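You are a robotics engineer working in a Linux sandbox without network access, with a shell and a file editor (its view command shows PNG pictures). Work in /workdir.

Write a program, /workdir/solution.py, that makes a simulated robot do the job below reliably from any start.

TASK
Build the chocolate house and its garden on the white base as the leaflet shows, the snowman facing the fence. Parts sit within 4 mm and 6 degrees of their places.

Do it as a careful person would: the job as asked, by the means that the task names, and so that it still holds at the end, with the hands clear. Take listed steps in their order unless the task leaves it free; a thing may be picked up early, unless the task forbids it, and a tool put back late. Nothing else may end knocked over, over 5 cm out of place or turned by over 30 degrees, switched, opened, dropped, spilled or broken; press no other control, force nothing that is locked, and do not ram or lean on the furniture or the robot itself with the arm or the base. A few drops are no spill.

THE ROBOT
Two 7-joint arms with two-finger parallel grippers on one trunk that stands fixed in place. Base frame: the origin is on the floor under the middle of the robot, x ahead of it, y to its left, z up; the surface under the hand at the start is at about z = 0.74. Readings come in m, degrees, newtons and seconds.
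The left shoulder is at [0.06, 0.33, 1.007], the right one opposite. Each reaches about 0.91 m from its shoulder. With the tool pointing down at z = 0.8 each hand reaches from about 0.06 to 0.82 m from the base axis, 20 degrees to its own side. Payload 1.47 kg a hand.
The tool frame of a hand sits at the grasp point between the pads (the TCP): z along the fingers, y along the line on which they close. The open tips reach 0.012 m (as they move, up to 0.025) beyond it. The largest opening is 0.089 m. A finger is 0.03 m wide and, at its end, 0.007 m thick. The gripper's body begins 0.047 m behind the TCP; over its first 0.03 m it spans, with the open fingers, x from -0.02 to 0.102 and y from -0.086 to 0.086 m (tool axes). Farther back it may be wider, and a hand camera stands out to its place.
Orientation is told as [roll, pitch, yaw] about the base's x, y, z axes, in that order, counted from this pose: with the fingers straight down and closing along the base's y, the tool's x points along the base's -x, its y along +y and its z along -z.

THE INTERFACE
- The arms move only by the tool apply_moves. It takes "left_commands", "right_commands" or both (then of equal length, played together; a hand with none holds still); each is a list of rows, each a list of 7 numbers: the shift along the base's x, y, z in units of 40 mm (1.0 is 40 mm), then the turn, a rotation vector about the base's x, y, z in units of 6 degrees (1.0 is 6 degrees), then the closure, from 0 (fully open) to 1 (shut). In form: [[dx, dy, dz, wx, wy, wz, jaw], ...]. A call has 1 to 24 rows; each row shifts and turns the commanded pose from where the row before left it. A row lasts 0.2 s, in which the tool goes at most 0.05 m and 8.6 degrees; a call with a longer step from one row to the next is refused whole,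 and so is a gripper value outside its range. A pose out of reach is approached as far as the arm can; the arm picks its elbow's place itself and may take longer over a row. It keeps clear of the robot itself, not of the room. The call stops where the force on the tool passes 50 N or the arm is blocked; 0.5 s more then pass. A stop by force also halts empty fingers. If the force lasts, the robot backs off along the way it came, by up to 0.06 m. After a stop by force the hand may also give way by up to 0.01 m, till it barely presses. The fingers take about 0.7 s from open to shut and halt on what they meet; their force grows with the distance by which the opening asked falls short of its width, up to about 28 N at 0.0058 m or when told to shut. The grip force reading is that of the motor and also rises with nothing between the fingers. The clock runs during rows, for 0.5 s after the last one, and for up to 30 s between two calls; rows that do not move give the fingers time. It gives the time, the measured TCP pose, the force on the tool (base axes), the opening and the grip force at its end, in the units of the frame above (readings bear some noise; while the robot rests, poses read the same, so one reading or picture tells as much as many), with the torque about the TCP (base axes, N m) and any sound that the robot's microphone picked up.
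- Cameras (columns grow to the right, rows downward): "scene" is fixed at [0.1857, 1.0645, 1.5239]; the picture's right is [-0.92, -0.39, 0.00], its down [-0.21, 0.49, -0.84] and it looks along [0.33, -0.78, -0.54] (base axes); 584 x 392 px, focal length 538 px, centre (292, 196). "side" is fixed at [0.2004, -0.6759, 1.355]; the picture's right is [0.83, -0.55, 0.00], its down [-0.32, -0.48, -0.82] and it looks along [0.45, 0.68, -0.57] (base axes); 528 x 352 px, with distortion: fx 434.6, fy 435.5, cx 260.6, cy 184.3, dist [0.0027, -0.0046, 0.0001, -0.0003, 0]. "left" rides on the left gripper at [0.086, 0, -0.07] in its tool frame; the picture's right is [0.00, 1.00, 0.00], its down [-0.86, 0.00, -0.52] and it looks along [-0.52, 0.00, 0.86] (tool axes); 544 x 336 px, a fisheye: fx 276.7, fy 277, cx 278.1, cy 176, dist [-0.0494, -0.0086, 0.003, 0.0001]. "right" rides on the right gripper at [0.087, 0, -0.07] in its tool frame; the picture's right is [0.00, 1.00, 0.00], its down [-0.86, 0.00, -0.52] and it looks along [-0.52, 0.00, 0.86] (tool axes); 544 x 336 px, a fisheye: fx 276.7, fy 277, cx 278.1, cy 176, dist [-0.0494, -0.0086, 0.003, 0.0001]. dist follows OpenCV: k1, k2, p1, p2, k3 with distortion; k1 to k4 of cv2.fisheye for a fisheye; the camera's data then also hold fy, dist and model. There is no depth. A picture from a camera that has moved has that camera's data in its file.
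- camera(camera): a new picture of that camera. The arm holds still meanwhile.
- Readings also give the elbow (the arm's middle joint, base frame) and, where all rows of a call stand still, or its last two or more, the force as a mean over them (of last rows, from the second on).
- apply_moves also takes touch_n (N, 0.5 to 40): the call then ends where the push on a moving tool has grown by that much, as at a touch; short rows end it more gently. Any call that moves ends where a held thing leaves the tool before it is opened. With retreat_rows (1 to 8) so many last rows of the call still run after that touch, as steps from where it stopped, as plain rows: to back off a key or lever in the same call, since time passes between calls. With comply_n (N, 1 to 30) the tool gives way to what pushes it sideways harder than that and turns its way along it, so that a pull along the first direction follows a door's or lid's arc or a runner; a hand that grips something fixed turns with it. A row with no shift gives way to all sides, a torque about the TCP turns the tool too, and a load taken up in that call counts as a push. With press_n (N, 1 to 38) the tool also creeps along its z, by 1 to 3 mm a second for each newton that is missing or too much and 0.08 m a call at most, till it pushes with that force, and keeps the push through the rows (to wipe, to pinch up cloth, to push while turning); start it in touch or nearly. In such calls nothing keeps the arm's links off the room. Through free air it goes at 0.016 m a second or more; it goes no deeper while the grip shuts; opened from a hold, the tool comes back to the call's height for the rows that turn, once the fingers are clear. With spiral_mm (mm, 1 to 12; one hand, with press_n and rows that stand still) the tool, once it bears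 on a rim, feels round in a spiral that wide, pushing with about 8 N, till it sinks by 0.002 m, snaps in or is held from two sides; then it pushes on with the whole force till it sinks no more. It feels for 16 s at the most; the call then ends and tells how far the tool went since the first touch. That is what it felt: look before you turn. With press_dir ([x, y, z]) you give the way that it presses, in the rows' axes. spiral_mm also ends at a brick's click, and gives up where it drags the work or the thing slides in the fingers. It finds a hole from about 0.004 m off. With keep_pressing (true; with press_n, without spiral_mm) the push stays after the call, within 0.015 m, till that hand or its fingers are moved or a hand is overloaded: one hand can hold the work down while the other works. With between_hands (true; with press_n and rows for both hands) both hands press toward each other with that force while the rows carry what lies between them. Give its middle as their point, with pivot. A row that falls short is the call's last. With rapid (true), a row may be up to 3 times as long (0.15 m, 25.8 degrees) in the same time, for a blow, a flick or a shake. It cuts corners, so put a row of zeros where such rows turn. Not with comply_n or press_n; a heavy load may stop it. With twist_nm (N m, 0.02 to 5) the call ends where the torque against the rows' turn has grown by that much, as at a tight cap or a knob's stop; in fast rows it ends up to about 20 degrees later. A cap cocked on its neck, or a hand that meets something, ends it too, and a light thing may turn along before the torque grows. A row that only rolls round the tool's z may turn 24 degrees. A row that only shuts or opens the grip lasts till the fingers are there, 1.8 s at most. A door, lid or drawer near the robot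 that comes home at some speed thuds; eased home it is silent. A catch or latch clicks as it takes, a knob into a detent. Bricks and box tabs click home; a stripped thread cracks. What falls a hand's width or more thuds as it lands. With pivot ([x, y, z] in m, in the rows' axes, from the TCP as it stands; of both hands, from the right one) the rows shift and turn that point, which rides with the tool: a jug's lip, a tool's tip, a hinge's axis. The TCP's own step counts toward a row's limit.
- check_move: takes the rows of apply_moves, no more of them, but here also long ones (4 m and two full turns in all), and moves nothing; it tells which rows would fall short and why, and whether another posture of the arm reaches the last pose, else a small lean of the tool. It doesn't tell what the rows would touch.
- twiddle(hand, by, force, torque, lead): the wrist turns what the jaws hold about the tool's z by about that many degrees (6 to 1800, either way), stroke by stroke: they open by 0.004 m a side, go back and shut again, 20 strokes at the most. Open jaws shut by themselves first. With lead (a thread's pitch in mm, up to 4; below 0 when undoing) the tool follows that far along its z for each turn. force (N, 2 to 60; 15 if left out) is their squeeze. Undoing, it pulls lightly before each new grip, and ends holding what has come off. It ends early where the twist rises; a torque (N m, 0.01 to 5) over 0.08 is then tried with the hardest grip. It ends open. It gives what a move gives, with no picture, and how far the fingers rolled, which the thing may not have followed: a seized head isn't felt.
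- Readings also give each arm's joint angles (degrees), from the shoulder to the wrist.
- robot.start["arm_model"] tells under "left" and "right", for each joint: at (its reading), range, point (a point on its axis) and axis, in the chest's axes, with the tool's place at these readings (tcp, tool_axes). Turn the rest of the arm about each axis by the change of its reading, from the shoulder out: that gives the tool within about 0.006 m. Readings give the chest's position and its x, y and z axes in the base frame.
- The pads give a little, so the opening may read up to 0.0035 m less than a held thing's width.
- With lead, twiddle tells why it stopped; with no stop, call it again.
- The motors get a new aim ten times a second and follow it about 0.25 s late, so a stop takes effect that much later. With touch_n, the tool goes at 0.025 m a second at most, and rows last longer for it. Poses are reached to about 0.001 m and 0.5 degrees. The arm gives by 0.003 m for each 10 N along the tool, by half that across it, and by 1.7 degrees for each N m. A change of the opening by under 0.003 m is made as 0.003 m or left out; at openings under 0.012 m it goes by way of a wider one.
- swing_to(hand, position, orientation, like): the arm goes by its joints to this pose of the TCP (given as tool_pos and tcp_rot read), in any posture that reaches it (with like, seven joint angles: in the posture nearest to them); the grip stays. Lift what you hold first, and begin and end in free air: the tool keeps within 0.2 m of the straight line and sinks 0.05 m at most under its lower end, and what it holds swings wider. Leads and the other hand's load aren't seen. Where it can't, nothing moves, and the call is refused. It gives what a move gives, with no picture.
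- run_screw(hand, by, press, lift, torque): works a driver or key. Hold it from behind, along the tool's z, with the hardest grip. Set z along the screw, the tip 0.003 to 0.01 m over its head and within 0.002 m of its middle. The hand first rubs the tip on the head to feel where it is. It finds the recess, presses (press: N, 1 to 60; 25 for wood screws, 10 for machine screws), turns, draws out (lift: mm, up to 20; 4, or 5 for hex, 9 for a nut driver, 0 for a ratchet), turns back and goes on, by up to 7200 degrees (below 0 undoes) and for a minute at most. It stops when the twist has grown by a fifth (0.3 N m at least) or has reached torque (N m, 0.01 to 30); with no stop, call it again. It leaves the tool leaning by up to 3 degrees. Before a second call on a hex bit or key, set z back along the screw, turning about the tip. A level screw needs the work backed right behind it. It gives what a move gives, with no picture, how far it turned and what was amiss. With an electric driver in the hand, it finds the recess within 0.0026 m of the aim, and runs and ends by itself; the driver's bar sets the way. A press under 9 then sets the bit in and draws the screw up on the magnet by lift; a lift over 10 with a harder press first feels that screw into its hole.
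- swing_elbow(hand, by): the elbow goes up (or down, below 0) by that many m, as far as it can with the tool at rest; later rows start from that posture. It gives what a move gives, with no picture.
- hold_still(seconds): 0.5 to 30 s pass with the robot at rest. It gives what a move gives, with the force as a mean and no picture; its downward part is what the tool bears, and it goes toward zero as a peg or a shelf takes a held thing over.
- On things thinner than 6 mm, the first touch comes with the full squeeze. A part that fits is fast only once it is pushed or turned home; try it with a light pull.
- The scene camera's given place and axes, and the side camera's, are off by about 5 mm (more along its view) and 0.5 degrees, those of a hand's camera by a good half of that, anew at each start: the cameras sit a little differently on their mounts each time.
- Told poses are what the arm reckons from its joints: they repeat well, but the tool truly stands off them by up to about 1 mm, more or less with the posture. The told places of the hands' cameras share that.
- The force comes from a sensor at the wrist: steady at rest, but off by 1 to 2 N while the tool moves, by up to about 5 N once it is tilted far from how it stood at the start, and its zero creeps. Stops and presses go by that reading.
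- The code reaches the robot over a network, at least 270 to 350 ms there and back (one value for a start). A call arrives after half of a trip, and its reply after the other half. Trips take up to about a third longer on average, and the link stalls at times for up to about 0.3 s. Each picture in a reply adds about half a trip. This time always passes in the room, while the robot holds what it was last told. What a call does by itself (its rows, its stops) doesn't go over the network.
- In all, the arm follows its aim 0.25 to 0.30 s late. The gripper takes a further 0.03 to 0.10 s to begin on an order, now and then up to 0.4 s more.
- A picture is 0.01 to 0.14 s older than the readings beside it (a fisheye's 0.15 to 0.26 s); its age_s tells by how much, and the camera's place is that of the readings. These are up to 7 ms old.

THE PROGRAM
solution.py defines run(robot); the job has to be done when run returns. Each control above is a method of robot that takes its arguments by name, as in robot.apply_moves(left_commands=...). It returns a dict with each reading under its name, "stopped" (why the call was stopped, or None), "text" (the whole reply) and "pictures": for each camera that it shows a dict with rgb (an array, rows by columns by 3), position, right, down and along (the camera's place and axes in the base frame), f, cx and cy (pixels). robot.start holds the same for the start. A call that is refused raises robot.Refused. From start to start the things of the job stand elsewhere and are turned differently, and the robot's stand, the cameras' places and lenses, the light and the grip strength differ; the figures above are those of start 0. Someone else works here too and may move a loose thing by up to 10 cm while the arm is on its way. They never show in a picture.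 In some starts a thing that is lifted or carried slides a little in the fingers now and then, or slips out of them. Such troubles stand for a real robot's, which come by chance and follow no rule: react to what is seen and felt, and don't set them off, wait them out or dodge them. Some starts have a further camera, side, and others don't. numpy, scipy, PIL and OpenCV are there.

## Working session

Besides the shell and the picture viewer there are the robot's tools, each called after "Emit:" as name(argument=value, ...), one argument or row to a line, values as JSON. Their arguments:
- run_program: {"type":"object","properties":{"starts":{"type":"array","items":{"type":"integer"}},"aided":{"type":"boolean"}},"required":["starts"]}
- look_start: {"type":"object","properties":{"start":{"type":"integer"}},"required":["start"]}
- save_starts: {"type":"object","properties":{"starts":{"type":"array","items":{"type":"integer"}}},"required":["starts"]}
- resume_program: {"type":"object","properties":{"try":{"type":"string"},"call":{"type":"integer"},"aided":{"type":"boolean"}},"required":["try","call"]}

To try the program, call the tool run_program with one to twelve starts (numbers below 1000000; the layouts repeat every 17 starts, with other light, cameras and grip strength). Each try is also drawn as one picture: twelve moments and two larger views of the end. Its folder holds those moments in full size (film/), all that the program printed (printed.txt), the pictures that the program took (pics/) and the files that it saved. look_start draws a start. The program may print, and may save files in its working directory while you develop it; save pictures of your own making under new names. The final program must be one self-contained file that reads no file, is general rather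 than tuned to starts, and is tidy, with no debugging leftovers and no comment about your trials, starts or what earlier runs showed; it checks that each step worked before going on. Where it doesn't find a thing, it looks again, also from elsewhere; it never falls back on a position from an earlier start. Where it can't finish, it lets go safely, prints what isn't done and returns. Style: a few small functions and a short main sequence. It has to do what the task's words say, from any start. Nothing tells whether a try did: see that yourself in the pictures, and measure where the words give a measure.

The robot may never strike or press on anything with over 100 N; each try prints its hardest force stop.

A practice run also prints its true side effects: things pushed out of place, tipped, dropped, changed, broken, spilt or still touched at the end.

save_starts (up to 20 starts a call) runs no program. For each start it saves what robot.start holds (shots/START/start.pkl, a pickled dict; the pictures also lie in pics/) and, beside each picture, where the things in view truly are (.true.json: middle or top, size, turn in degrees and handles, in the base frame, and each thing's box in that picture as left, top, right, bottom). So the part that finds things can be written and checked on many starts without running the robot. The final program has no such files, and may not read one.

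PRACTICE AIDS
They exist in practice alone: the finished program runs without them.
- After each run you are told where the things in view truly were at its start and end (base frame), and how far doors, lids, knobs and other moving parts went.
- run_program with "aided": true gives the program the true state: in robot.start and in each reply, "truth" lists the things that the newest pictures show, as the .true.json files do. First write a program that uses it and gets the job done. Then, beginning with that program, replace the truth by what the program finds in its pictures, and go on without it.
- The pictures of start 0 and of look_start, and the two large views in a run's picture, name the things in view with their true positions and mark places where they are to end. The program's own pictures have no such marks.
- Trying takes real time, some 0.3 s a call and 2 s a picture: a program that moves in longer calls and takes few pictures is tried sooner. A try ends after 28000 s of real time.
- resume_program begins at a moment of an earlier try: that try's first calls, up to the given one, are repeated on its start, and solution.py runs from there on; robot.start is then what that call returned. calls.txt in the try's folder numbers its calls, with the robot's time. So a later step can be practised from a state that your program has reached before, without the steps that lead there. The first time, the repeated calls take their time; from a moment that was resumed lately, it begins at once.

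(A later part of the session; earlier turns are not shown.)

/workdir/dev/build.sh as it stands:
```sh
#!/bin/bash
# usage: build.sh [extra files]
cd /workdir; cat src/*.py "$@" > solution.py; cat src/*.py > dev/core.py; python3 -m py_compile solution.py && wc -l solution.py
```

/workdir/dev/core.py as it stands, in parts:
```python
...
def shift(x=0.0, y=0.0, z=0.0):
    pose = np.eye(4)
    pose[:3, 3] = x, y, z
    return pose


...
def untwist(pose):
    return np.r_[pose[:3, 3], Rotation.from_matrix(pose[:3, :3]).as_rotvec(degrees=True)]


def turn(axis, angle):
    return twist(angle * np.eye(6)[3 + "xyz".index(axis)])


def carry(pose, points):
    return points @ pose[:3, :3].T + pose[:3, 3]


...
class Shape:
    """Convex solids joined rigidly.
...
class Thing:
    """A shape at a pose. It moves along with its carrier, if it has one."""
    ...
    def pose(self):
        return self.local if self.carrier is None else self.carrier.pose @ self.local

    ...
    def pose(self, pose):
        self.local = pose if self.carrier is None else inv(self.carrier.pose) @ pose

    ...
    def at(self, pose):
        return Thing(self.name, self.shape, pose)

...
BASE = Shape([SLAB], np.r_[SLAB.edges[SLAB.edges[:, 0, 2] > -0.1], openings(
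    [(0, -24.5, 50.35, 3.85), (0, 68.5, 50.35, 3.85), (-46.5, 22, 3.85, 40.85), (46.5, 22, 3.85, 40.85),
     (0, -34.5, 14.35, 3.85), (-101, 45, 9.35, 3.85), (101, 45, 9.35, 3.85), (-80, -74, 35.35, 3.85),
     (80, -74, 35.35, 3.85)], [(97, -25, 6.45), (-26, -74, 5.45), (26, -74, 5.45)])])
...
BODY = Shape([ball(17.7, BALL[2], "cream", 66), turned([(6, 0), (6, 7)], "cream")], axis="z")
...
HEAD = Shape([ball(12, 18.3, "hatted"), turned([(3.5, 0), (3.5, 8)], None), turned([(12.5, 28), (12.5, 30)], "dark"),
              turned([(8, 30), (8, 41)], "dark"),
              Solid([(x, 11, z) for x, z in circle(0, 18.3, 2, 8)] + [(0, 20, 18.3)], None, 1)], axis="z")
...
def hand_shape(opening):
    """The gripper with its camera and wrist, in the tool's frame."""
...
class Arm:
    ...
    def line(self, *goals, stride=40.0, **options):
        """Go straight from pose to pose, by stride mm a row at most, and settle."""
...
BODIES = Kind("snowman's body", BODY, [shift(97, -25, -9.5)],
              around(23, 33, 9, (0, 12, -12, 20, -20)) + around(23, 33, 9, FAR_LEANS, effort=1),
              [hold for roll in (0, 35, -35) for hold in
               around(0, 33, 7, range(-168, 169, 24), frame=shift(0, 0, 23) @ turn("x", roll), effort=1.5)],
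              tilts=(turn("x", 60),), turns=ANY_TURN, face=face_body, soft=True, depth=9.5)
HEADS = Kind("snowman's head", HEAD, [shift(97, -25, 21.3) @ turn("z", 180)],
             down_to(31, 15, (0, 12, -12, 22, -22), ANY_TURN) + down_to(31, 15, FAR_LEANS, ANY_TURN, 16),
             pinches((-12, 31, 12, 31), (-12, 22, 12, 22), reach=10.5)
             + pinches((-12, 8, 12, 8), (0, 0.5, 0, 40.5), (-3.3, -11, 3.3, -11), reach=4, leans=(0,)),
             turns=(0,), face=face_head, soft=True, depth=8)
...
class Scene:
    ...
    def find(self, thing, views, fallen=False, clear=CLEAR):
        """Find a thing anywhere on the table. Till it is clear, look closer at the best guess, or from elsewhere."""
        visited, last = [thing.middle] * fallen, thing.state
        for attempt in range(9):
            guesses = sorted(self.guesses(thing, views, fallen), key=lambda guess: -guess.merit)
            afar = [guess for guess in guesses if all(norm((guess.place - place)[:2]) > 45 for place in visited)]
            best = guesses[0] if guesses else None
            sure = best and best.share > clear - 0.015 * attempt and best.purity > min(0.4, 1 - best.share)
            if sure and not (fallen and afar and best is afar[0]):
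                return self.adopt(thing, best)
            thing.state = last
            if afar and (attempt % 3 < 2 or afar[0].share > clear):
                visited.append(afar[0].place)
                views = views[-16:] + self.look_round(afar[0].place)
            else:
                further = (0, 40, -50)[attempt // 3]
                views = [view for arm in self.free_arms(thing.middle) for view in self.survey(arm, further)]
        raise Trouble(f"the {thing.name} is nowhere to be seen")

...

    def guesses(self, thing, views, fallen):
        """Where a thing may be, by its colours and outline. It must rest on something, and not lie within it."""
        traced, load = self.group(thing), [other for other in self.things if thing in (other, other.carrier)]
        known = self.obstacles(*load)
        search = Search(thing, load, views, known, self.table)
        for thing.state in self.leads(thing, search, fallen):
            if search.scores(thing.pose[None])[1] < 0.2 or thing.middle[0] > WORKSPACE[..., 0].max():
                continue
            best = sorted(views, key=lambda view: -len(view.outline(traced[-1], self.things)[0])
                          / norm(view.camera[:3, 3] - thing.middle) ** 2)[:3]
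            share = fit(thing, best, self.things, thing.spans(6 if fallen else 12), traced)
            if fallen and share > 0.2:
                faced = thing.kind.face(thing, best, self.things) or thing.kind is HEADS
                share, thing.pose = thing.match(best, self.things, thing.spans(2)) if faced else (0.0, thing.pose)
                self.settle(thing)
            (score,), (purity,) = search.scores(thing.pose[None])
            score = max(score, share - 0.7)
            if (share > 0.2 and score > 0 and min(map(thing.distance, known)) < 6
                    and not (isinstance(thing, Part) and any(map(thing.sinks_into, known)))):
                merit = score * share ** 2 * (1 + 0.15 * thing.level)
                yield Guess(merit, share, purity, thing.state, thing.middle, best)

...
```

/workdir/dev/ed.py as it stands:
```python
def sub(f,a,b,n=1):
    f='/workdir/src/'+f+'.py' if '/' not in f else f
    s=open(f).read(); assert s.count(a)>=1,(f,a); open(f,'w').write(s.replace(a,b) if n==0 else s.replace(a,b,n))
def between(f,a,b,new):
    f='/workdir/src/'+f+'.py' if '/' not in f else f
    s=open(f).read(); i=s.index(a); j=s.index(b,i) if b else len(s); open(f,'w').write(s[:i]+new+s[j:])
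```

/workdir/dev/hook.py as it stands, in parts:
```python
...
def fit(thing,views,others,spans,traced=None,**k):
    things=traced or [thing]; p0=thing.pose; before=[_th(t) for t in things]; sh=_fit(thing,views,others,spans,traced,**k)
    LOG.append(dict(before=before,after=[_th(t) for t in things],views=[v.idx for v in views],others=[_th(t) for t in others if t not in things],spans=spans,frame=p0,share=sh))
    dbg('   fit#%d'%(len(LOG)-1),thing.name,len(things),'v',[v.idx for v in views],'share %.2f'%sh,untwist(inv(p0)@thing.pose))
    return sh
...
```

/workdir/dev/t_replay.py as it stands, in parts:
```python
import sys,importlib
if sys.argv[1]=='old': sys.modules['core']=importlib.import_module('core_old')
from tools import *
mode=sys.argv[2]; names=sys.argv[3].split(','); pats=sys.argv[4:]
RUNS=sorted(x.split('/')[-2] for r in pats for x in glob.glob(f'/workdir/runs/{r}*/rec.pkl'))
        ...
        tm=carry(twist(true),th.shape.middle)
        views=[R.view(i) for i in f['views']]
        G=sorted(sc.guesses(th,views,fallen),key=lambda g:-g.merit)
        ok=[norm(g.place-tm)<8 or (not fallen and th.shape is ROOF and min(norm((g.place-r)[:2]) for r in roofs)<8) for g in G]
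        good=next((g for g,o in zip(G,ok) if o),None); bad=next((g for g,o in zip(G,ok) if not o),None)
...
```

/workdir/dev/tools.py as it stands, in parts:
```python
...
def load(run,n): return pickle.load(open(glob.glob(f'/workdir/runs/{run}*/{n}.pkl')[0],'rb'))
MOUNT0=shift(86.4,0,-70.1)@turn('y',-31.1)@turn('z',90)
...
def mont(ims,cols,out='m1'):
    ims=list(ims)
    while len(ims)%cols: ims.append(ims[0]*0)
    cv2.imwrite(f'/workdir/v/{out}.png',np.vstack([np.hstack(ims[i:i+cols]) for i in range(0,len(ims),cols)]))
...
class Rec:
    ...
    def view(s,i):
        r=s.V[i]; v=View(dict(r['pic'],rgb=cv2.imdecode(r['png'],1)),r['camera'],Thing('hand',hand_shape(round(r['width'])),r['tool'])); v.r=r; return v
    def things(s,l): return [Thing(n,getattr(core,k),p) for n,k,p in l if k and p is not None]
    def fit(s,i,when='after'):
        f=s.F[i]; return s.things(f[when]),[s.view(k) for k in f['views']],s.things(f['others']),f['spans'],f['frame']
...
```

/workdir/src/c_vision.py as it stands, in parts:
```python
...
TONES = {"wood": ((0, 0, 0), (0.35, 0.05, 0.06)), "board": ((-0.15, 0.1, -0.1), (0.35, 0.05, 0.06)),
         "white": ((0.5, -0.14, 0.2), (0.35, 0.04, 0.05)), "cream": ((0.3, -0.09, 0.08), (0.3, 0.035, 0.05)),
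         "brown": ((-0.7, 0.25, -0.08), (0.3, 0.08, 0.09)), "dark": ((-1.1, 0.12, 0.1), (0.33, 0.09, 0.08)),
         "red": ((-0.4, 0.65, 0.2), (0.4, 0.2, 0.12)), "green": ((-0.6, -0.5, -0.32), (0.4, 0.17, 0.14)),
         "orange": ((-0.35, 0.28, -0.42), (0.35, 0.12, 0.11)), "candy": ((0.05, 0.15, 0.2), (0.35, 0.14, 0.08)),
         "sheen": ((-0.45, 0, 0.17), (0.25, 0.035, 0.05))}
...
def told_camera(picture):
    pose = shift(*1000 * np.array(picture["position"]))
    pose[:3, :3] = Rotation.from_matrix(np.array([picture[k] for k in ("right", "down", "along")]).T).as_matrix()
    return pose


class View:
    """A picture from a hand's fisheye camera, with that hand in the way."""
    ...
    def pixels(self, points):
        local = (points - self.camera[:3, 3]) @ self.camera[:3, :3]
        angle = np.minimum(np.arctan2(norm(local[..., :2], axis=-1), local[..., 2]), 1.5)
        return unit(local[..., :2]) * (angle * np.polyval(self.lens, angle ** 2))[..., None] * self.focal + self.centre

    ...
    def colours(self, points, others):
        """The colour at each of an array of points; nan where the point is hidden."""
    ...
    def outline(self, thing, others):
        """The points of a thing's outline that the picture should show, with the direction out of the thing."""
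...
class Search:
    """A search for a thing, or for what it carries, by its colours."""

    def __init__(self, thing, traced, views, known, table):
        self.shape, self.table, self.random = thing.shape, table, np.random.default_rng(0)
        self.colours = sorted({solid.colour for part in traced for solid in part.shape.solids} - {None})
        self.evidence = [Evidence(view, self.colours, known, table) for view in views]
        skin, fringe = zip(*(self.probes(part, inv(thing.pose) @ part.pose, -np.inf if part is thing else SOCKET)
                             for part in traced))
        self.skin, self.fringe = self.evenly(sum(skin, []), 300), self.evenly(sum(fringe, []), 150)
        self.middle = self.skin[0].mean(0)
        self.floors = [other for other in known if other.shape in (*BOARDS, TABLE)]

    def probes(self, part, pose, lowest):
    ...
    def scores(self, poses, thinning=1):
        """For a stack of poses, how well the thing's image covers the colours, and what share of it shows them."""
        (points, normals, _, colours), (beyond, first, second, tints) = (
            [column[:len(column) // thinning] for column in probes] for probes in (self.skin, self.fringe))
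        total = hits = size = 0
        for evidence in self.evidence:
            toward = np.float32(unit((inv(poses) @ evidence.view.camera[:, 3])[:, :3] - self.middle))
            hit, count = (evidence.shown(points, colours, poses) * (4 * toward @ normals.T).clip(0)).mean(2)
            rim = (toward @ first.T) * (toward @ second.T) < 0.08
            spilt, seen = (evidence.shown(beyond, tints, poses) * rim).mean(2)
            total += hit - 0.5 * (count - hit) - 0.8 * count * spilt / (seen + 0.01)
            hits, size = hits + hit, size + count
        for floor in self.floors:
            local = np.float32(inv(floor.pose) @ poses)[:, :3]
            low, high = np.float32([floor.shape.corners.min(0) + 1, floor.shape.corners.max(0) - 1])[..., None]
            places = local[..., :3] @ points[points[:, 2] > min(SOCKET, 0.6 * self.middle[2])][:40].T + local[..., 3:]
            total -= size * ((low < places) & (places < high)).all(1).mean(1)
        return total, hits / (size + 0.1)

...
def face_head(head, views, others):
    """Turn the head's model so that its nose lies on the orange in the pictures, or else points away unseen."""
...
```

```bash
cd /workdir; cat > /tmp/e.py <<'EOF'
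from ed import *
sub('c_vision','''    """A search for a thing, or for what it carries, by its colours."""

    def __init__(self, thing, traced, views, known, table):
        self.shape, self.table, self.random = thing.shape, table, np.random.default_rng(0)
''','''    """A search for a thing, or for what it carries, by its colours. Each further attempt forgives more of them."""

    def __init__(self, thing, traced, views, known, table, attempt):
        self.shape, self.table, self.random = thing.shape, table, np.random.default_rng(attempt)
        self.strictness = 0.5 - 0.04 * attempt
''')
sub('c_vision','total += hit - 0.5 * (count - hit)','total += hit - self.strictness * (count - hit)')
sub('f_scene','self.guesses(thing, views, fallen)','self.guesses(thing, views, fallen, attempt)')
sub('f_scene','def guesses(self, thing, views, fallen):','def guesses(self, thing, views, fallen, attempt):')
sub('f_scene','Search(thing, load, views, known, self.table)','Search(thing, load, views, known, self.table, attempt)')
f='/workdir/dev/t_replay.py'
sub(f,"views=[R.view(i) for i in f['views']]","""views=[R.view(i) for i in f['views']]
        for v in views: v.camera=v.hand.pose@sc.arms[v.r['side']=='right'].mount
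        if os.environ.get('FAR'): views=[v for v in views if v.hand.pose[2,3]>980]""")
sub(f,"sc.guesses(th,views,fallen)","sc.guesses(th,views,fallen,*([] if sys.argv[1]=='old' else [int(os.environ.get('ATT',0))]))")
sub(f,"import sys,importlib","import sys,importlib,os")
sub(f,"mode=sys.argv[2]","if os.environ.get('NOSHEEN'): TONES['sheen']=((9,9,9),(1,1,1))\nmode=sys.argv[2]")
EOF
dev/py /tmp/e.py; dev/build.sh; export OMP_NUM_THREADS=1 OPENBLAS_NUM_THREADS=1
for a in 2 4 6; do NOSHEEN=1 FAR=1 ATT=$a dev/py dev/t_replay.py new explore roof 031_start53; done
L="031_start49 031_start50 031_start53 025_start42 025_start44 025_start47 025_start48 022_start32 022_start27 022_start28 022_start29 022_start30 022_start31 025_start41"
(FAR=1 ATT=0 dev/py dev/t_replay.py new explore roof,body,head $L > /tmp/old.txt 2>&1 &
FAR=1 ATT=6 dev/py dev/t_replay.py new explore roof,body,head $L > /tmp/new.txt 2>&1; wait); paste -d'\n' /tmp/old.txt /tmp/new.txt
```

```text
1834 solution.py
031_start53 roof 3.27,0.92,0.77 vs - | roof 0.08,0.46,0.45 vs - 6s
031_start53 roof 3.38,0.93,0.77 vs - | roof 0.10,0.46,0.46 vs 0.02,0.36,0.41 6s
031_start53 roof 3.31,0.92,0.78 vs - | roof 0.20,0.82,0.28 vs 0.05,0.43,0.43 7s
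022_start27 roof 2.63,0.74,0.87 vs - | roof 1.60,0.75,0.81 vs - | body 0.10,0.45,0.50 vs 0.04,0.41,0.53 | head 0.20,0.53,0.49 vs 0.04,0.29,0.64 11s
022_start27 roof 2.74,0.74,0.85 vs - | roof 1.71,0.75,0.80 vs - | body 0.16,0.45,0.52 vs 0.08,0.41,0.54 | head 0.41,0.61,0.48 vs 0.06,0.33,0.63 12s
022_start28 roof 1.88,0.86,0.87 vs - | roof 1.87,0.86,0.88 vs - | body 0.29,0.64,0.52 vs 0.07,0.49,0.55 | head 0.14,0.58,0.48 vs 0.04,0.43,0.65 10s
022_start28 roof 1.99,0.86,0.87 vs 0.39,0.60,0.60 | roof 1.99,0.86,0.87 vs 0.39,0.60,0.60 | body 0.34,0.60,0.51 vs 0.13,0.52,0.53 | head 0.23,0.61,0.45 vs 0.16,0.51,0.61 11s
022_start29 roof 3.79,0.91,0.88 vs - | roof 3.10,0.92,0.86 vs - | body 0.29,0.68,0.48 vs - | head 0.26,0.73,0.49 vs 0.08,0.41,0.71 10s
022_start29 roof 3.99,0.91,0.87 vs - | roof 3.21,0.92,0.85 vs - | body 0.51,0.69,0.51 vs 0.03,0.40,0.46 | head 0.35,0.70,0.46 vs 0.13,0.42,0.72 10s
022_start30 roof 1.89,0.92,0.82 vs - | roof 1.89,0.92,0.82 vs - | body 0.23,0.65,0.46 vs - | head 0.04,0.39,0.57 vs 0.02,0.52,0.48 10s
022_start30 roof 2.05,0.92,0.82 vs - | roof 2.05,0.92,0.82 vs - | body 0.72,0.83,0.45 vs - | !!head 0.08,0.43,0.53 vs 0.12,0.64,0.34 10s
022_start31 roof 1.95,0.88,0.83 vs - | roof 1.15,0.74,0.84 vs - | body 0.09,0.76,0.45 vs - | head 0.37,0.71,0.51 vs 0.05,0.40,0.61 10s
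022_start31 roof 2.07,0.88,0.82 vs - | roof 1.23,0.74,0.84 vs - | body 0.33,0.77,0.47 vs 0.06,0.46,0.43 | head 0.57,0.73,0.51 vs 0.10,0.50,0.58 10s
022_start32 roof 3.23,0.88,0.87 vs - | roof 3.23,0.88,0.87 vs - | body 0.15,0.68,0.46 vs 0.08,0.49,0.54 | head 0.11,0.59,0.44 vs 0.10,0.46,0.65 10s
022_start32 roof 3.40,0.88,0.86 vs - | roof 3.42,0.88,0.86 vs - | body 0.29,0.69,0.48 vs 0.14,0.55,0.52 | head 0.29,0.61,0.44 vs 0.13,0.48,0.64 10s
025_start41 roof 2.63,0.87,0.81 vs - | roof 2.63,0.87,0.81 vs - | body 0.13,0.51,0.45 vs - | head 0.26,0.50,0.59 vs - 13s
025_start41 roof 2.93,0.88,0.80 vs - | roof 2.88,0.87,0.80 vs - | body 0.30,0.56,0.46 vs - | head 0.30,0.49,0.57 vs - 12s
025_start42 roof 1.13,0.76,0.64 vs - | roof 1.21,0.77,0.65 vs - | !!body - vs 0.02,0.46,0.52 | head 0.38,0.71,0.48 vs - 13s
025_start42 roof 1.45,0.77,0.64 vs 0.26,0.51,0.51 | roof 1.46,0.76,0.64 vs - | body 0.28,0.78,0.32 vs - | head 0.57,0.67,0.48 vs - 14s
025_start44 roof 3.23,0.78,0.88 vs - | roof 2.87,0.88,0.82 vs - | body 0.12,0.70,0.44 vs - | head 0.70,0.73,0.58 vs - 13s
025_start44 roof 3.41,0.78,0.88 vs - | roof 3.05,0.88,0.81 vs - | body 0.31,0.72,0.42 vs - | head 1.06,0.82,0.55 vs - 12s
025_start47 roof 3.15,0.98,0.86 vs - | roof 3.15,0.98,0.86 vs - | body 0.69,0.81,0.51 vs - | head 0.10,0.59,0.43 vs 0.05,0.32,0.68 14s
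025_start47 roof 3.37,0.98,0.85 vs - | roof 3.37,0.98,0.85 vs - | body 1.10,0.81,0.51 vs - | head 0.21,0.63,0.41 vs 0.06,0.31,0.62 13s
025_start48 roof 3.45,0.99,0.86 vs - | roof 1.93,0.81,0.84 vs - | body 0.44,0.76,0.50 vs - | head 0.63,0.72,0.56 vs - 13s
025_start48 roof 3.63,0.99,0.86 vs - | roof 2.13,0.81,0.84 vs - | body 0.73,0.78,0.50 vs - | head 0.84,0.72,0.56 vs - 13s
031_start49 roof 2.76,0.92,0.75 vs - | roof 2.76,0.92,0.75 vs - | body 0.31,0.68,0.53 vs - | head 0.24,0.60,0.48 vs 0.05,0.34,0.74 13s
031_start49 roof 3.07,0.92,0.74 vs - | roof 3.07,0.92,0.74 vs - | body 0.45,0.67,0.53 vs - | head 0.36,0.58,0.45 vs 0.08,0.39,0.64 12s
031_start50 roof 3.93,0.89,0.87 vs - | roof 2.60,0.76,0.88 vs - | body 0.18,0.74,0.43 vs - | head 0.50,0.73,0.58 vs 0.06,0.39,0.65 12s
031_start50 roof 4.18,0.89,0.86 vs - | roof 2.73,0.76,0.88 vs - | body 0.41,0.72,0.44 vs - | head 0.54,0.68,0.56 vs 0.10,0.46,0.65 12s
031_start53 roof 3.45,0.92,0.84 vs - | roof 0.64,0.82,0.52 vs - | body 1.30,0.77,0.63 vs - | head 0.25,0.71,0.44 vs 0.00,0.48,0.56 13s
031_start53 roof 3.64,0.92,0.83 vs - | roof 0.97,0.82,0.52 vs - | body 1.65,0.81,0.62 vs - | head 0.38,0.62,0.43 vs 0.08,0.39,0.59 12s
```

```bash
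cd /workdir; export OMP_NUM_THREADS=1 OPENBLAS_NUM_THREADS=1
L="025 029 031_start51 031_start54 031_start56 031_start57 031_start58"
(timeout 1500 dev/py dev/t_replay.py old fallen roof,head,gable,wall,body $L > /tmp/old.txt 2>&1 &
timeout 1500 dev/py dev/t_replay.py new fallen roof,head,gable,wall,body $L > /tmp/new.txt 2>&1; wait); paste -d'\n' /tmp/old.txt /tmp/new.txt
```

```text
025_start37 roof 6.30,0.99,0.88 vs 1.02,0.46,0.79 7s
025_start37 roof 6.62,0.99,0.92 vs 1.01,0.45,0.82 5s
025_start38 roof 2.42,0.89,0.84 vs 0.66,0.44,0.77 | body 0.11,0.85,0.33 vs - 9s
025_start38 roof 2.51,0.89,0.85 vs 1.05,0.58,0.84 | body 0.10,0.84,0.33 vs - 10s
025_start39 roof 5.86,1.00,0.89 vs 1.22,0.52,0.82 | head 1.20,0.68,0.76 vs - 10s
025_start39 roof 6.08,1.00,0.91 vs 1.34,0.54,0.84 | head 1.45,0.70,0.75 vs - 13s
025_start40  0s
025_start40  0s
025_start41 roof 0.36,0.73,0.79 vs 0.10,0.37,0.76 12s
025_start41 roof 0.36,0.72,0.80 vs 0.11,0.38,0.76 9s
025_start42 roof 0.82,0.61,0.68 vs 0.49,0.53,0.60 8s
025_start42 roof 0.60,0.45,0.70 vs 0.37,0.46,0.60 8s
025_start43 !!roof - vs 0.04,0.33,0.48 | !!roof - vs - 15s
025_start43 !!roof - vs - | !!roof - vs - 16s
025_start44 roof 3.85,0.96,0.86 vs 0.66,0.48,0.77 | body 2.02,0.99,0.55 vs - | body 1.17,0.93,0.55 vs - | body 0.88,0.80,0.63 vs - 21s
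025_start44 roof 4.00,0.96,0.88 vs 0.64,0.47,0.78 | body 2.02,0.99,0.55 vs - | body 1.17,0.93,0.54 vs - | body 0.88,0.80,0.63 vs - 20s
025_start45 body 0.74,0.95,0.56 vs - | body 1.33,0.89,0.54 vs - 9s
025_start45 body 0.74,0.95,0.56 vs - | body 1.48,0.93,0.54 vs - 8s
025_start46 roof 4.63,0.99,0.90 vs 0.45,0.40,0.72 6s
025_start46 roof 4.69,0.99,0.91 vs 0.43,0.39,0.72 6s
025_start47 head 0.99,0.94,0.63 vs - | !!head - vs - | head 1.06,0.67,0.59 vs - | head 0.77,0.73,0.57 vs - | head 0.79,0.70,0.59 vs - 18s
025_start47 head 1.02,0.94,0.64 vs - | head 0.51,0.89,0.68 vs - | head 1.26,0.67,0.64 vs - | head 1.05,0.73,0.65 vs - | head 1.02,0.74,0.64 vs - 18s
025_start48 roof 1.18,0.54,0.94 vs 0.57,0.44,0.83 | !!roof - vs 2.45,0.69,0.83 | roof 2.34,0.62,0.93 vs - | roof 2.30,0.65,0.83 vs - | roof 3.79,0.71,0.91 vs - 27s
025_start48 roof 1.23,0.55,0.94 vs 0.57,0.44,0.83 | !!roof - vs 2.72,0.66,0.91 | roof 2.36,0.61,0.95 vs 0.18,0.29,0.63 | roof 2.63,0.66,0.90 vs - | roof 4.01,0.71,0.94 vs - 27s
029_start0 !!roof - vs 0.03,0.63,0.46 | !!roof - vs 0.04,0.35,0.66 | !!roof - vs 0.10,0.84,0.43 18s
029_start0 !!roof - vs 0.02,0.66,0.39 | !!roof - vs 0.02,0.26,0.68 | !!roof - vs - 19s
029_start14 roof 1.76,0.70,0.92 vs 0.49,0.38,0.84 | roof 2.06,0.68,0.77 vs 0.11,0.25,0.62 | roof 1.72,0.65,0.75 vs 0.13,0.27,0.66 | roof 1.59,0.66,0.70 vs 0.60,0.43,0.65 | roof 1.83,0.72,0.70 vs 0.49,0.41,0.62 | roof 0.95,0.64,0.56 vs - | roof 0.78,0.67,0.56 vs - | roof 4.08,0.94,0.72 vs - | roof 1.82,0.81,0.72 vs 0.81,0.59,0.68 | roof 0.64,0.67,0.88 vs 0.16,0.39,0.66 64s
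029_start14 roof 1.77,0.70,0.93 vs 0.40,0.35,0.85 | roof 2.51,0.68,0.86 vs 0.25,0.34,0.72 | roof 2.24,0.65,0.86 vs - | roof 2.26,0.66,0.83 vs 0.84,0.43,0.76 | roof 2.40,0.69,0.83 vs 0.84,0.43,0.76 | roof 1.77,0.64,0.72 vs 1.25,0.65,0.67 | roof 1.29,0.68,0.70 vs 0.39,0.42,0.68 | roof 5.59,0.94,0.85 vs - | roof 2.52,0.81,0.84 vs 1.06,0.58,0.79 | roof 0.64,0.67,0.88 vs 0.20,0.50,0.62 55s
029_start2 roof 0.79,0.76,0.56 vs - 5s
029_start2 roof 1.66,0.78,0.76 vs 0.17,0.35,0.71 5s
029_start5 roof 1.75,0.86,0.80 vs - | roof 2.31,0.87,0.78 vs 0.75,0.57,0.77 | roof 2.10,0.88,0.76 vs 0.60,0.53,0.71 14s
029_start5 roof 2.02,0.86,0.87 vs - | roof 2.74,0.87,0.86 vs 0.80,0.55,0.82 | roof 2.57,0.88,0.86 vs 0.78,0.55,0.80 13s
029_start7 roof 3.52,0.95,0.78 vs 1.01,0.64,0.71 | roof 2.12,0.83,0.87 vs 1.00,0.63,0.79 | !!roof - vs 0.29,0.46,0.61 | roof 0.23,0.62,0.42 vs 0.04,0.33,0.43 | roof 0.56,0.65,0.48 vs - | roof 0.60,0.72,0.49 vs 0.09,0.39,0.45 | roof 0.93,0.71,0.54 vs - 49s
029_start7 roof 3.77,0.94,0.83 vs 1.65,0.69,0.81 | roof 2.23,0.82,0.91 vs 1.01,0.61,0.83 | !!roof - vs 0.46,0.50,0.73 | roof 1.39,0.66,0.69 vs - | roof 1.50,0.69,0.67 vs - | roof 1.41,0.72,0.67 vs - | roof 1.62,0.71,0.69 vs - 46s
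029_start9 roof 3.33,0.89,0.89 vs 0.65,0.51,0.78 | roof 0.53,0.63,0.74 vs 0.18,0.53,0.61 | roof 1.19,0.64,0.73 vs 1.17,0.65,0.75 24s
029_start9 roof 3.44,0.89,0.91 vs 0.97,0.51,0.87 | roof 0.51,0.60,0.78 vs 0.26,0.53,0.71 | roof 1.18,0.63,0.74 vs 1.10,0.55,0.75 22s
031_start51 !!able - vs 0.13,0.32,0.60 7s
031_start51 !!able - vs 0.35,0.48,0.71 6s
031_start54 body 1.14,0.88,0.56 vs - | body 0.32,0.99,0.31 vs - 7s
031_start54 body 1.27,0.94,0.57 vs - | body 0.32,0.99,0.31 vs 0.01,0.50,0.47 12s
031_start56 roof 2.64,0.94,0.68 vs 0.54,0.49,0.63 6s
031_start56 roof 3.39,0.93,0.80 vs 0.68,0.49,0.74 6s
031_start57 roof 2.37,0.79,0.67 vs - 4s
031_start57 roof 2.71,0.69,0.83 vs 0.43,0.36,0.67 6s
031_start58 body 1.55,0.88,0.54 vs - 4s
031_start58 body 1.55,0.88,0.54 vs - 4s
```

```bash
cd /workdir; awk '/BUILD wafer/{p=1} /BUILD tree/{p=0} p' runs/031_start59/log.txt | sed -e 's/  */ /g' | cut -c1-170; echo; dev/lg 031_start51 300 520 | head -40
```

```text
660 BUILD wafer after call 308
660 plan wafer right cost 1.62 hold 0 final 0.6s
670 fit#210 tray 8 v [79] share 0.81 [ 0.13 -0.37 -0. 0. 0. 0.11]
670 fit#211 tray 8 v [79] share 0.81 [-0. 0.02 0.1 0. 0. -0. ]
670 fit#212 wafer 1 v [79] share 0.70 [ 0.35 -0.24 -0. 0. 0. -0.23]
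682 fit#213 tray 8 v [80] share 0.80 [-0.14 0.16 -0. 0. 0. 0.09]
682 fit#214 tray 8 v [80] share 0.81 [ 0.02 0.03 -0.01 0. 0. 0.01]
682 fit#215 wafer 1 v [80] share 0.74 [ 0.52 0.18 -0. 0. 0. 0.21]
682 fit#216 tray 8 v [80, 79] share 0.83 [-0.05 -0.09 -0. 0. 0. -0.03]
682 fit#217 tray 8 v [80, 79] share 0.82 [-0.02 -0.02 0.07 0. 0. 0. ]
682 fit#218 wafer 1 v [80, 79] share 0.73 [0.06 0.11 0. 0. 0. 0.01]
682 approach True truth None
689 grips True 12.6 mm 0.9 N
693 fit#219 pads 1 v [82] share 0.40 [-0. 0.5 0. -0.03 0. -0.01]
693 truth-held None w 12.6 sq 1.0
693 plan wafer right cost 1.05 hold 0 final held 0.1s
700 fit#220 pads 1 v [83] share 0.52 [-0. -0.28 0. 0.02 0. 0.02]
700 truth-held None w 12.6 sq 0.5
700 fit#221 base 1 v [83] share 1.00 [ 0.42 -0.01 -0. 0. 0. -0.08]
700 fit#222 base 1 v [83] share 1.00 [0. 0. 0. 0. 0. 0.]
703 fit#223 pads 1 v [84] share 0.67 [-0. 0.04 0. -0. -0. -0.01]
703 truth-held None w 12.6 sq 0.9
703 fit#224 base 1 v [84] share 1.00 [-0.02 -0.16 -0. 0. 0. 0.01]
703 fit#225 base 1 v [84] share 1.00 [-0.03 0.13 0.3 0. 0. -0.01]
706 aimed [ 0.18 -0.52 31.73 -0.13 0.09 0.07]
711 lowered True [-0.11 -0.39 -0.87 -0.13 0.09 0.07] [-0.3 -0.4 0. ]
711 set [-0.11 -0.39 -0.87 -0.13 0.09 0.07]
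715 fit#226 base 1 v [85] share 1.00 [-0.13 0.01 -0. 0. 0. -0. ]
715 fit#227 wafer 1 v [85] share 0.96 [ 3.52 -0.48 -0. 0. 0. -0.2 ]
715 placed [ 3.52 -0.48 -0. 0. 0. -0.2 ] truth None
715 plan wafer left cost 1.45 hold 2 final 0.3s
727 fit#228 base 1 v [86] share 0.93 [ 2.02 -0.07 -0. 0. 0. 0.32]
727 fit#229 base 1 v [86] share 0.94 [ 0.01 -0.03 -0.09 0. 0. -0. ]
727 fit#230 wafer 1 v [86] share 0.63 [-0.13 0.78 -0. 0. 0. 0.17]
738 fit#231 base 1 v [87] share 0.98 [-0.37 0.31 -0. 0. 0. 0.07]
738 fit#232 base 1 v [87] share 0.98 [ 0.01 -0.11 -0.27 0. 0. -0. ]
738 fit#233 wafer 1 v [87] share 0.88 [ 0.12 -0.73 -0. 0. 0. -0.14]
738 fit#234 base 1 v [87, 86] share 0.97 [ 0.06 -0.15 -0. 0. 0. 0.02]
738 fit#235 base 1 v [87, 86] share 0.97 [-0.01 0.04 0.09 0. 0. 0. ]
738 fit#236 wafer 1 v [87, 86] share 0.71 [ 0.13 0.07 -0. 0. 0. -0.02]
738 approach True truth None
745 grips True 12.6 mm 0.8 N
749 fit#237 pads 1 v [89] share 0.51 [ 0. -0.54 -0. 0.04 0. -0. ]
749 truth-held None w 12.6 sq 1.1
749 plan wafer left cost 1.07 hold 2 final held 0.1s
752 fit#238 pads 1 v [90] share 0.52 [-0. 0.48 -0. -0.05 -0. 0.13]
752 truth-held None w 12.6 sq 0.5
752 fit#239 base 1 v [90] share 0.99 [ 0.02 0.09 -0. 0. 0. -0.03]
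752 fit#240 base 1 v [90] share 0.99 [-0. 0.01 0.02 0. 0. 0. ]
756 fit#241 pads 1 v [91] share 0.57 [-0. 0.01 -0. -0. -0. 0.03]
756 truth-held None w 12.6 sq 1.3
756 fit#242 base 1 v [91] share 1.00 [ 0.34 -0.06 -0. 0. 0. -0.01]
756 fit#243 base 1 v [91] share 1.00 [-0.01 0.1 0.25 0. 0. -0.01]
758 aimed [-0.14 -0.16 31.82 0.02 0. 0.15]
764 lowered True [ 0.16 -0.19 -0.08 0.02 0. 0.25] [0.8 0.4 1. ]
764 set [ 0.16 -0.19 -0.08 0.02 0. 0.25]
767 fit#244 base 1 v [92] share 1.00 [-0.28 0.15 -0. 0. 0. -0.04]
767 fit#245 wafer 1 v [92] share 0.88 [ 0.37 -0.38 -0. 0. 0. -0.04]
767 placed [ 0.37 -0.38 -0. 0. 0. -0.04] truth None
767 DONE wafer

306 approach True truth None
313 grips True 6.7 mm 21.0 N
317 call 133 apply_moves {} row 5 (left hand): the held thing left the tool; 
321 TROUBLE in line the gable is not where it was
321 look round [588. 343.31 910.07]
345 find gable views [34, 35, 36]
345 look round [550.75 317.6 763.32]
436 found gable [586.9 342.5 754.88 20.66 -20.85 -88.76] FALLEN 32.5s truth None
436 plan gable left cost 2.97 hold 38 final 0.3s
473 approach True truth None
479 grips True 4.7 mm 19.4 N
484 truth-held None w 5.3 sq 19.3
484 plan gable left cost 2.57 hold 38 final held 0.2s
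493 truth-held None w 5.3 sq 19.7
499 truth-held None w 5.3 sq 19.7
501 aimed [-0.25 0.28 32.01 0.01 -0.11 -0.09]
508 lowered True [-1.76 -0.28 1.82 -0.12 -0.15 -0.24] [-0.1 -2.3 2.6]
508 set [-1.76 -0.28 1.82 -0.12 -0.15 -0.24]
513 placed [0.92 -0.12 0. 0. 0. -0.2] truth None
513 DONE gable
513 INSPECT
513 look round [557.05 103.15 747.56]
```

```bash
cd /workdir; ls runs/031_start49 runs/031_start49/film; ls runs/031_start49/pics | tail -6; cat runs/031_start49/pics/$(ls runs/031_start49/pics | grep json | tail -1) | head -c 900
```

```text
runs/031_start49:
calls.txt
film
film.png
log.txt
pics
printed.txt
rec.pkl
solution.py

runs/031_start49/film:
00_0s.png
01_36s.png
02_81s.png
03_123s.png
04_203s.png
05_285s.png
06_441s.png
07_612s.png
08_800s.png
09_936s.png
10_1099s.png
11_1223s.png
606_left.json
606_left.png
611_left.json
611_left.png
616_left.json
616_left.png
{"position": [0.3732, 0.2203, 0.9644], "right": [0.8359, 0.5489, -0.002], "down": [0.4705, -0.7147, 0.5175], "along": [0.2827, -0.4335, -0.8557], "f": 276.7, "cx": 278.1, "cy": 176.0, "fy": 277.0, "dist": [-0.0494, -0.0086, 0.003, 0.0001], "model": "fisheye", "age_s": 0.164}
```

```bash
cd /workdir; cat > dev/t_end.py <<'EOF'
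# usage: t_end.py RUN start:x:y:yaw ...   crops of the snowman in the last three pictures, with a line toward the fence
from tools import *
run=sys.argv[1]; ims=[]
for a in sys.argv[2:]:
    s,x,y,yaw=a.split(':'); B=shift(float(x),float(y),756)@turn('z',float(yaw))
    for j in sorted(glob.glob(f'/workdir/runs/{run}_start{s}/pics/*.json'),key=lambda p:int(p.split('/')[-1].split('_')[0]))[-3:]:
        p=json.load(open(j)); p['rgb']=cv2.imread(j[:-4]+'png')[:,:,::-1]; cam=told_camera(p)
        v=View(p,cam,Thing('hand',hand_shape(21),shift(0,0,3000))); b=Thing('base',BASE,B); fit(b,[v],[],(8,8,4,0,0,2)); fit(b,[v],[],(2,2,2,1,1,1))
        uv=v.pixels(carry(b.pose,np.array([[97,-25,39.6],[97,-48,39.6],[97,-60,39.6]])))
        k=4; im=cv2.resize(np.uint8(v.rgb[:,:,::-1]),None,fx=k,fy=k,interpolation=cv2.INTER_CUBIC); u=np.int32((uv+.5)*k)
        cv2.line(im,tuple(map(int,u[1])),tuple(map(int,u[2])),(255,255,0),1)
        im=np.ascontiguousarray(cv2.getRectSubPix(im,(210,230),tuple(map(float,u[0])))[::-1,::-1]); cv2.putText(im,s,(3,16),0,.55,(0,255,255),2); ims.append(im)
mont(ims,9)
EOF
dev/py dev/t_end.py 031 49:421:147:-169 50:447:53:-177 51:558:101:-95 52:431:86:-7 54:443:151:-8 55:541:9:154 56:401:123:4 57:496:-1:28 58:455:27:12 59:499:77:6 60:444:-15:-162
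```

```text
(no output)
```

View /workdir/v/m1.png

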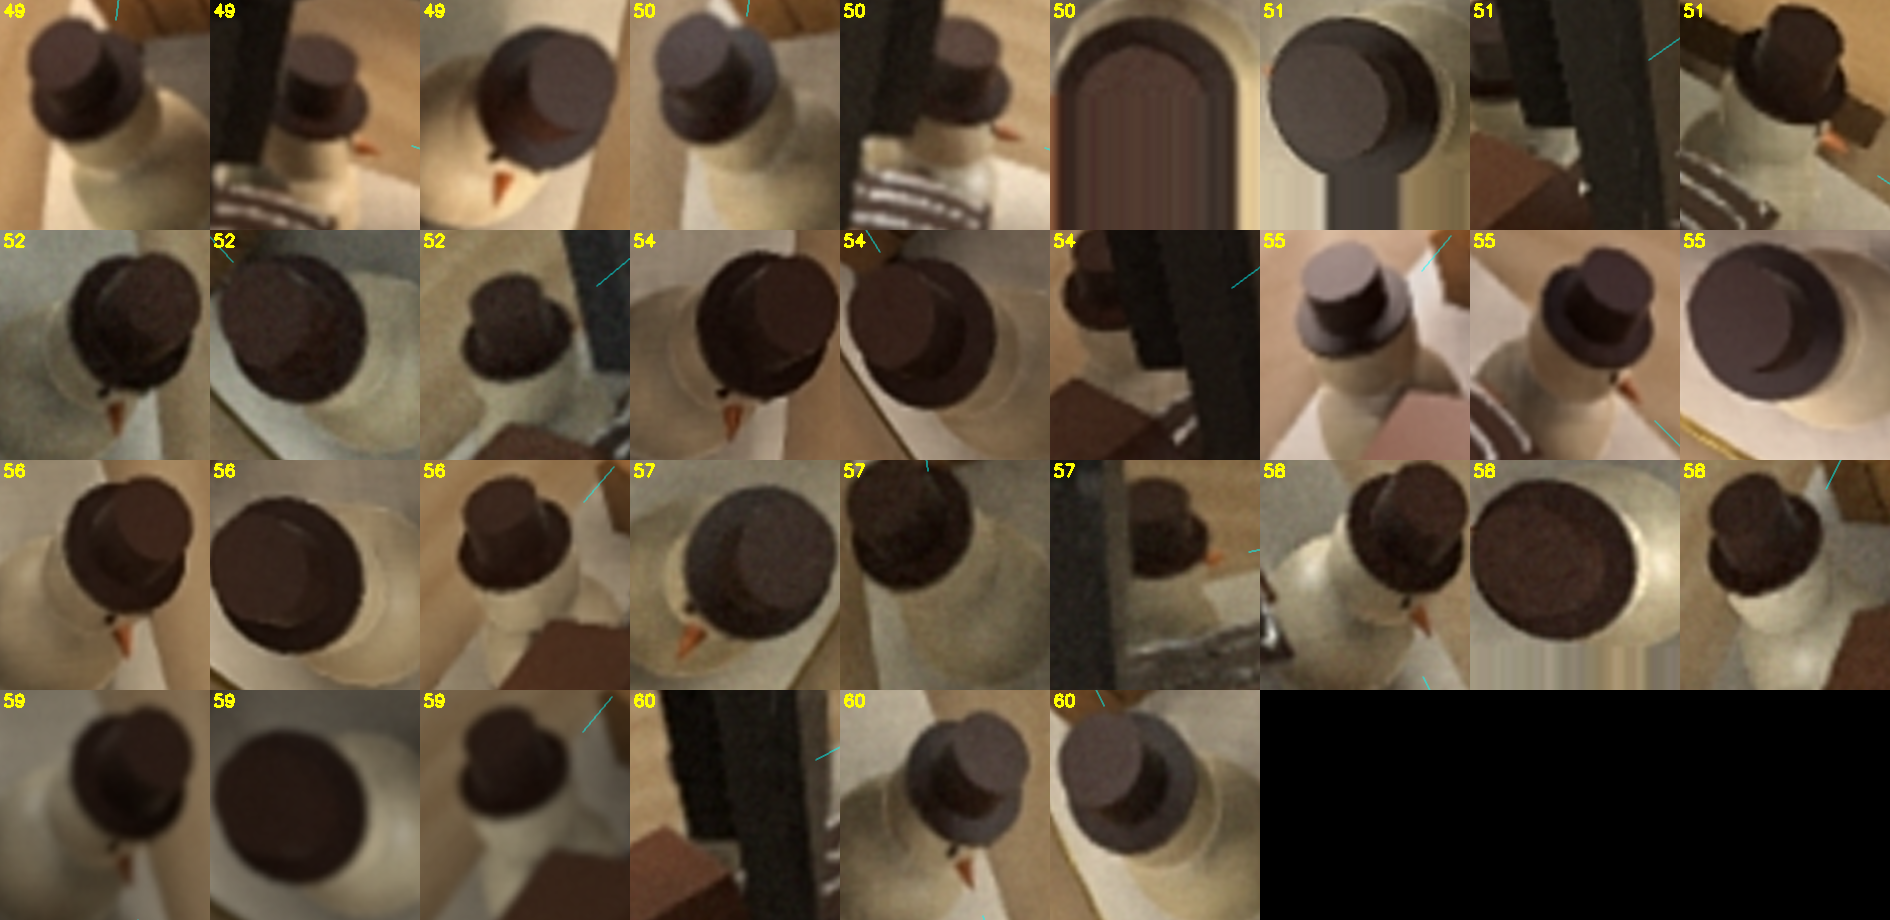

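```bash
cd /workdir; cat > dev/t_end.py <<'EOF'
# usage: t_end.py RUN start:x:y:yaw ...   crops of the snowman in late pictures, with its measured offset and nose angle
from tools import *
run=sys.argv[1]; ims=[]
for a in sys.argv[2:]:
    s,x,y,yaw=a.split(':'); B=shift(float(x),float(y),756)@turn('z',float(yaw)); V=[]; H=Thing('head',HEAD,HEADS.seats[0]); body=Thing('body',BODY,BODIES.seats[0])
    for j in sorted(glob.glob(f'/workdir/runs/{run}_start{s}/pics/*.json'),key=lambda p:int(p.split('/')[-1].split('_')[0]))[-3:]:
        p=json.load(open(j)); p['rgb']=cv2.imread(j[:-4]+'png')[:,:,::-1]; cam=told_camera(p); hand=cam@inv(MOUNT0)
        v=View(p,cam,Thing('hand',hand_shape(21),hand)); b=Thing('base',BASE,B); fit(b,[v],[],(8,8,4,0,0,2)); fit(b,[v],[],(2,2,2,1,1,1))
        v.camera=inv(b.pose)@cam; v.hand.pose=inv(b.pose)@hand; V.append(v)
    sh=fit(H,V,[body],(3,3,3,0,0,0)); off=H.pose[:3,3]-HEADS.seats[0][:3,3]; best=None
    for v in V:
        h=H.at(H.pose)
        if len(v.outline(h,[])[0])<30: continue
        fit(h,[v],[body],(1,1,1,0,0,0))
        if face_head(h,[v],[body]):
            n=np.isfinite(v.colours(carry(h.pose,np.array([[[0,y,18.3] for y in range(13,21)]])),[Thing('s',Shape(HEAD.solids[:-1]),h.pose)])[0,:,0]).sum()
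            if best is None or n>best[0]: best=n,v,h,untwist(inv(HEADS.seats[0])@h.pose)[5]
    print(s,'head off',off.round(1),'share %.2f'%sh,'nose',None if best is None else '%.0f'%best[3])
    v,h=(V[0],H) if best is None else best[1:3]
    uv=v.pixels(h.pose[:3,3]+np.array([[0,-10,18.3],[0,-21,18.3],[0,-30,18.3]]))
    k=4; im=cv2.resize(np.uint8(v.rgb[:,:,::-1]),None,fx=k,fy=k,interpolation=cv2.INTER_CUBIC); u=np.int32((uv+.5)*k)
    cv2.line(im,tuple(map(int,u[1])),tuple(map(int,u[2])),(255,255,0),1)
    im=np.ascontiguousarray(cv2.getRectSubPix(im,(240,240),tuple(map(float,u[0])))[::-1,::-1]); cv2.putText(im,s,(3,16),0,.55,(0,255,255),2); ims.append(im)
mont(ims,6)
EOF
dev/py dev/t_end.py 031 49:421:147:-169 50:447:53:-177 51:558:101:-95 52:431:86:-7 54:443:151:-8 55:541:9:154 56:401:123:4 57:496:-1:28 58:455:27:12 59:499:77:6 60:444:-15:-162
```

```text
49 head off [-0.9  0.1  0.1] share 0.62 nose -16
50 head off [ 1.7 -0.5 -1.9] share 0.59 nose None
51 head off [-1.8  0.2  2.7] share 0.39 nose None
52 head off [-1.1 -1.5  3.6] share 0.49 nose 0
54 head off [0.2 0.2 0.4] share 0.72 nose 1
55 head off [-3.2 -0.5  0.7] share 0.46 nose 2
56 head off [-1.1  0.3  0.6] share 0.58 nose 1
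57 head off [0.2 0.5 0.2] share 0.67 nose 0
58 head off [ 2.5 -1.6 -2.4] share 0.53 nose 16
59 head off [ 0.9  0.4 -0.9] share 0.41 nose -1
60 head off [ 1.3  0.9 -2.7] share 0.67 nose -1
```

View /workdir/v/m1.png

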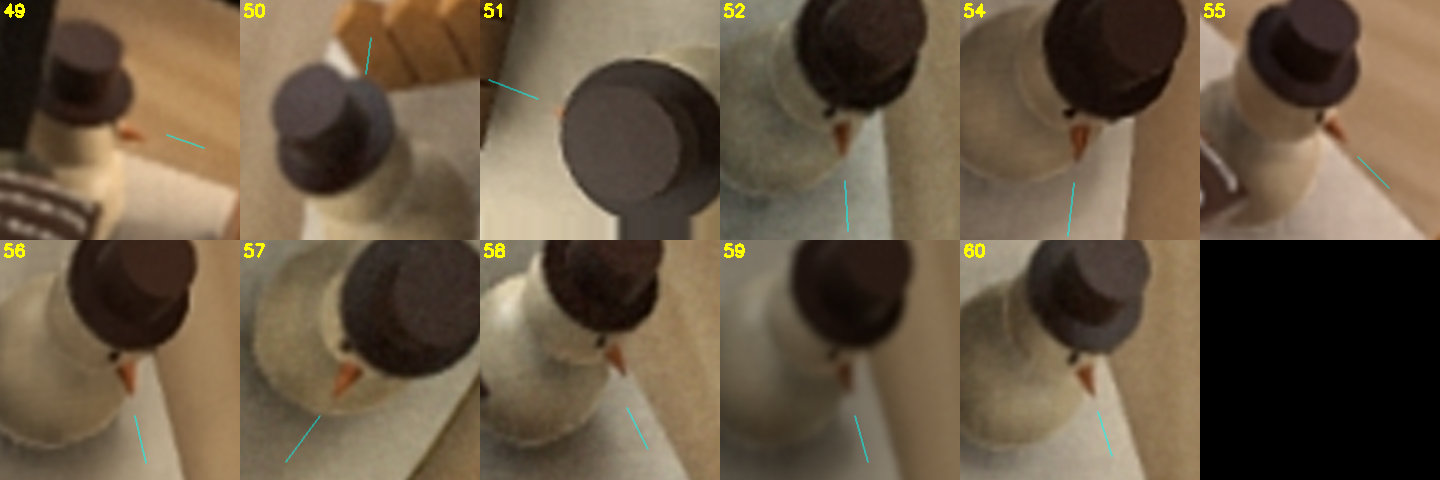

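```bash
cd /workdir; cat > dev/t_end2.py <<'EOF'
from tools import *
ims=[]
for run in sorted(x.split('/')[-2] for x in glob.glob('/workdir/runs/031_*/rec.pkl')):
    R=Rec(run); fs=[f for f in R.F if f['after'] and f['after'][0][0]=="snowman's head" and f['views']]
    f=fs[-1]
    if f['views'][0]<len(R.V)-4: continue
    base=[t for t in R.things(f['others']) if t.name=='base'][0]; others=R.things(f['others']); h=R.things(f['after'])[0]
    V=[R.view(i) for i in f['views']]; row=[]
    for v in V:
        g=h.at(h.pose); fit(g,[v],others,(1,1,0,0,0,0))
        row.append('%.0f'%untwist(inv(base.pose@HEADS.seats[0])@g.pose)[5] if face_head(g,[v],others) else '-')
    g=h.at(h.pose); seen=face_head(g,V,others)
    print(run,untwist(inv(base.pose@HEADS.seats[0])@g.pose).round(1),seen,row,'%.2f'%f['share'])
EOF
dev/py dev/t_end2.py
```

```text
031_start49 [ 0.6 -0.2 -0.   0.   0.   2. ] True ['-', '2', '-0'] 0.69
031_start50 [ 0.4  0.1 -0.   0.   0.   3. ] True ['-', '1', '-'] 0.82
031_start51 [   0.4   -0.3   -0.    -0.    -0.  -167. ] True ['-', '-166', '166'] 0.68
031_start52 [-0.9  0.3 -0.   0.   0.   0. ] True ['0', '-', '-'] 0.79
031_start54 [-0.8 -0.1 -0.   0.   0.   1. ] True ['1', '-', '-'] 0.89
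031_start55 [-0.6  0.6 -0.   0.   0.   1. ] True ['-', '1', '-'] 0.84
031_start56 [-0.1 -0.6 -0.   0.   0.  -1. ] True ['-0', '-', '-124'] 0.79
031_start57 [ 0.4 -0.7 -0.   0.   0.   1. ] True ['1', '-', '1'] 0.81
031_start58 [-0.6  0.1 -0.   0.   0.   1. ] True ['2', '-', '-'] 0.83
031_start59 [-0.3 -0.4 -0.   0.   0.  -2. ] True ['-1', '-', '-'] 0.75
031_start60 [ 0.3  0.3 -0.   0.   0.   0. ] True ['-', '0', '-'] 0.82
```

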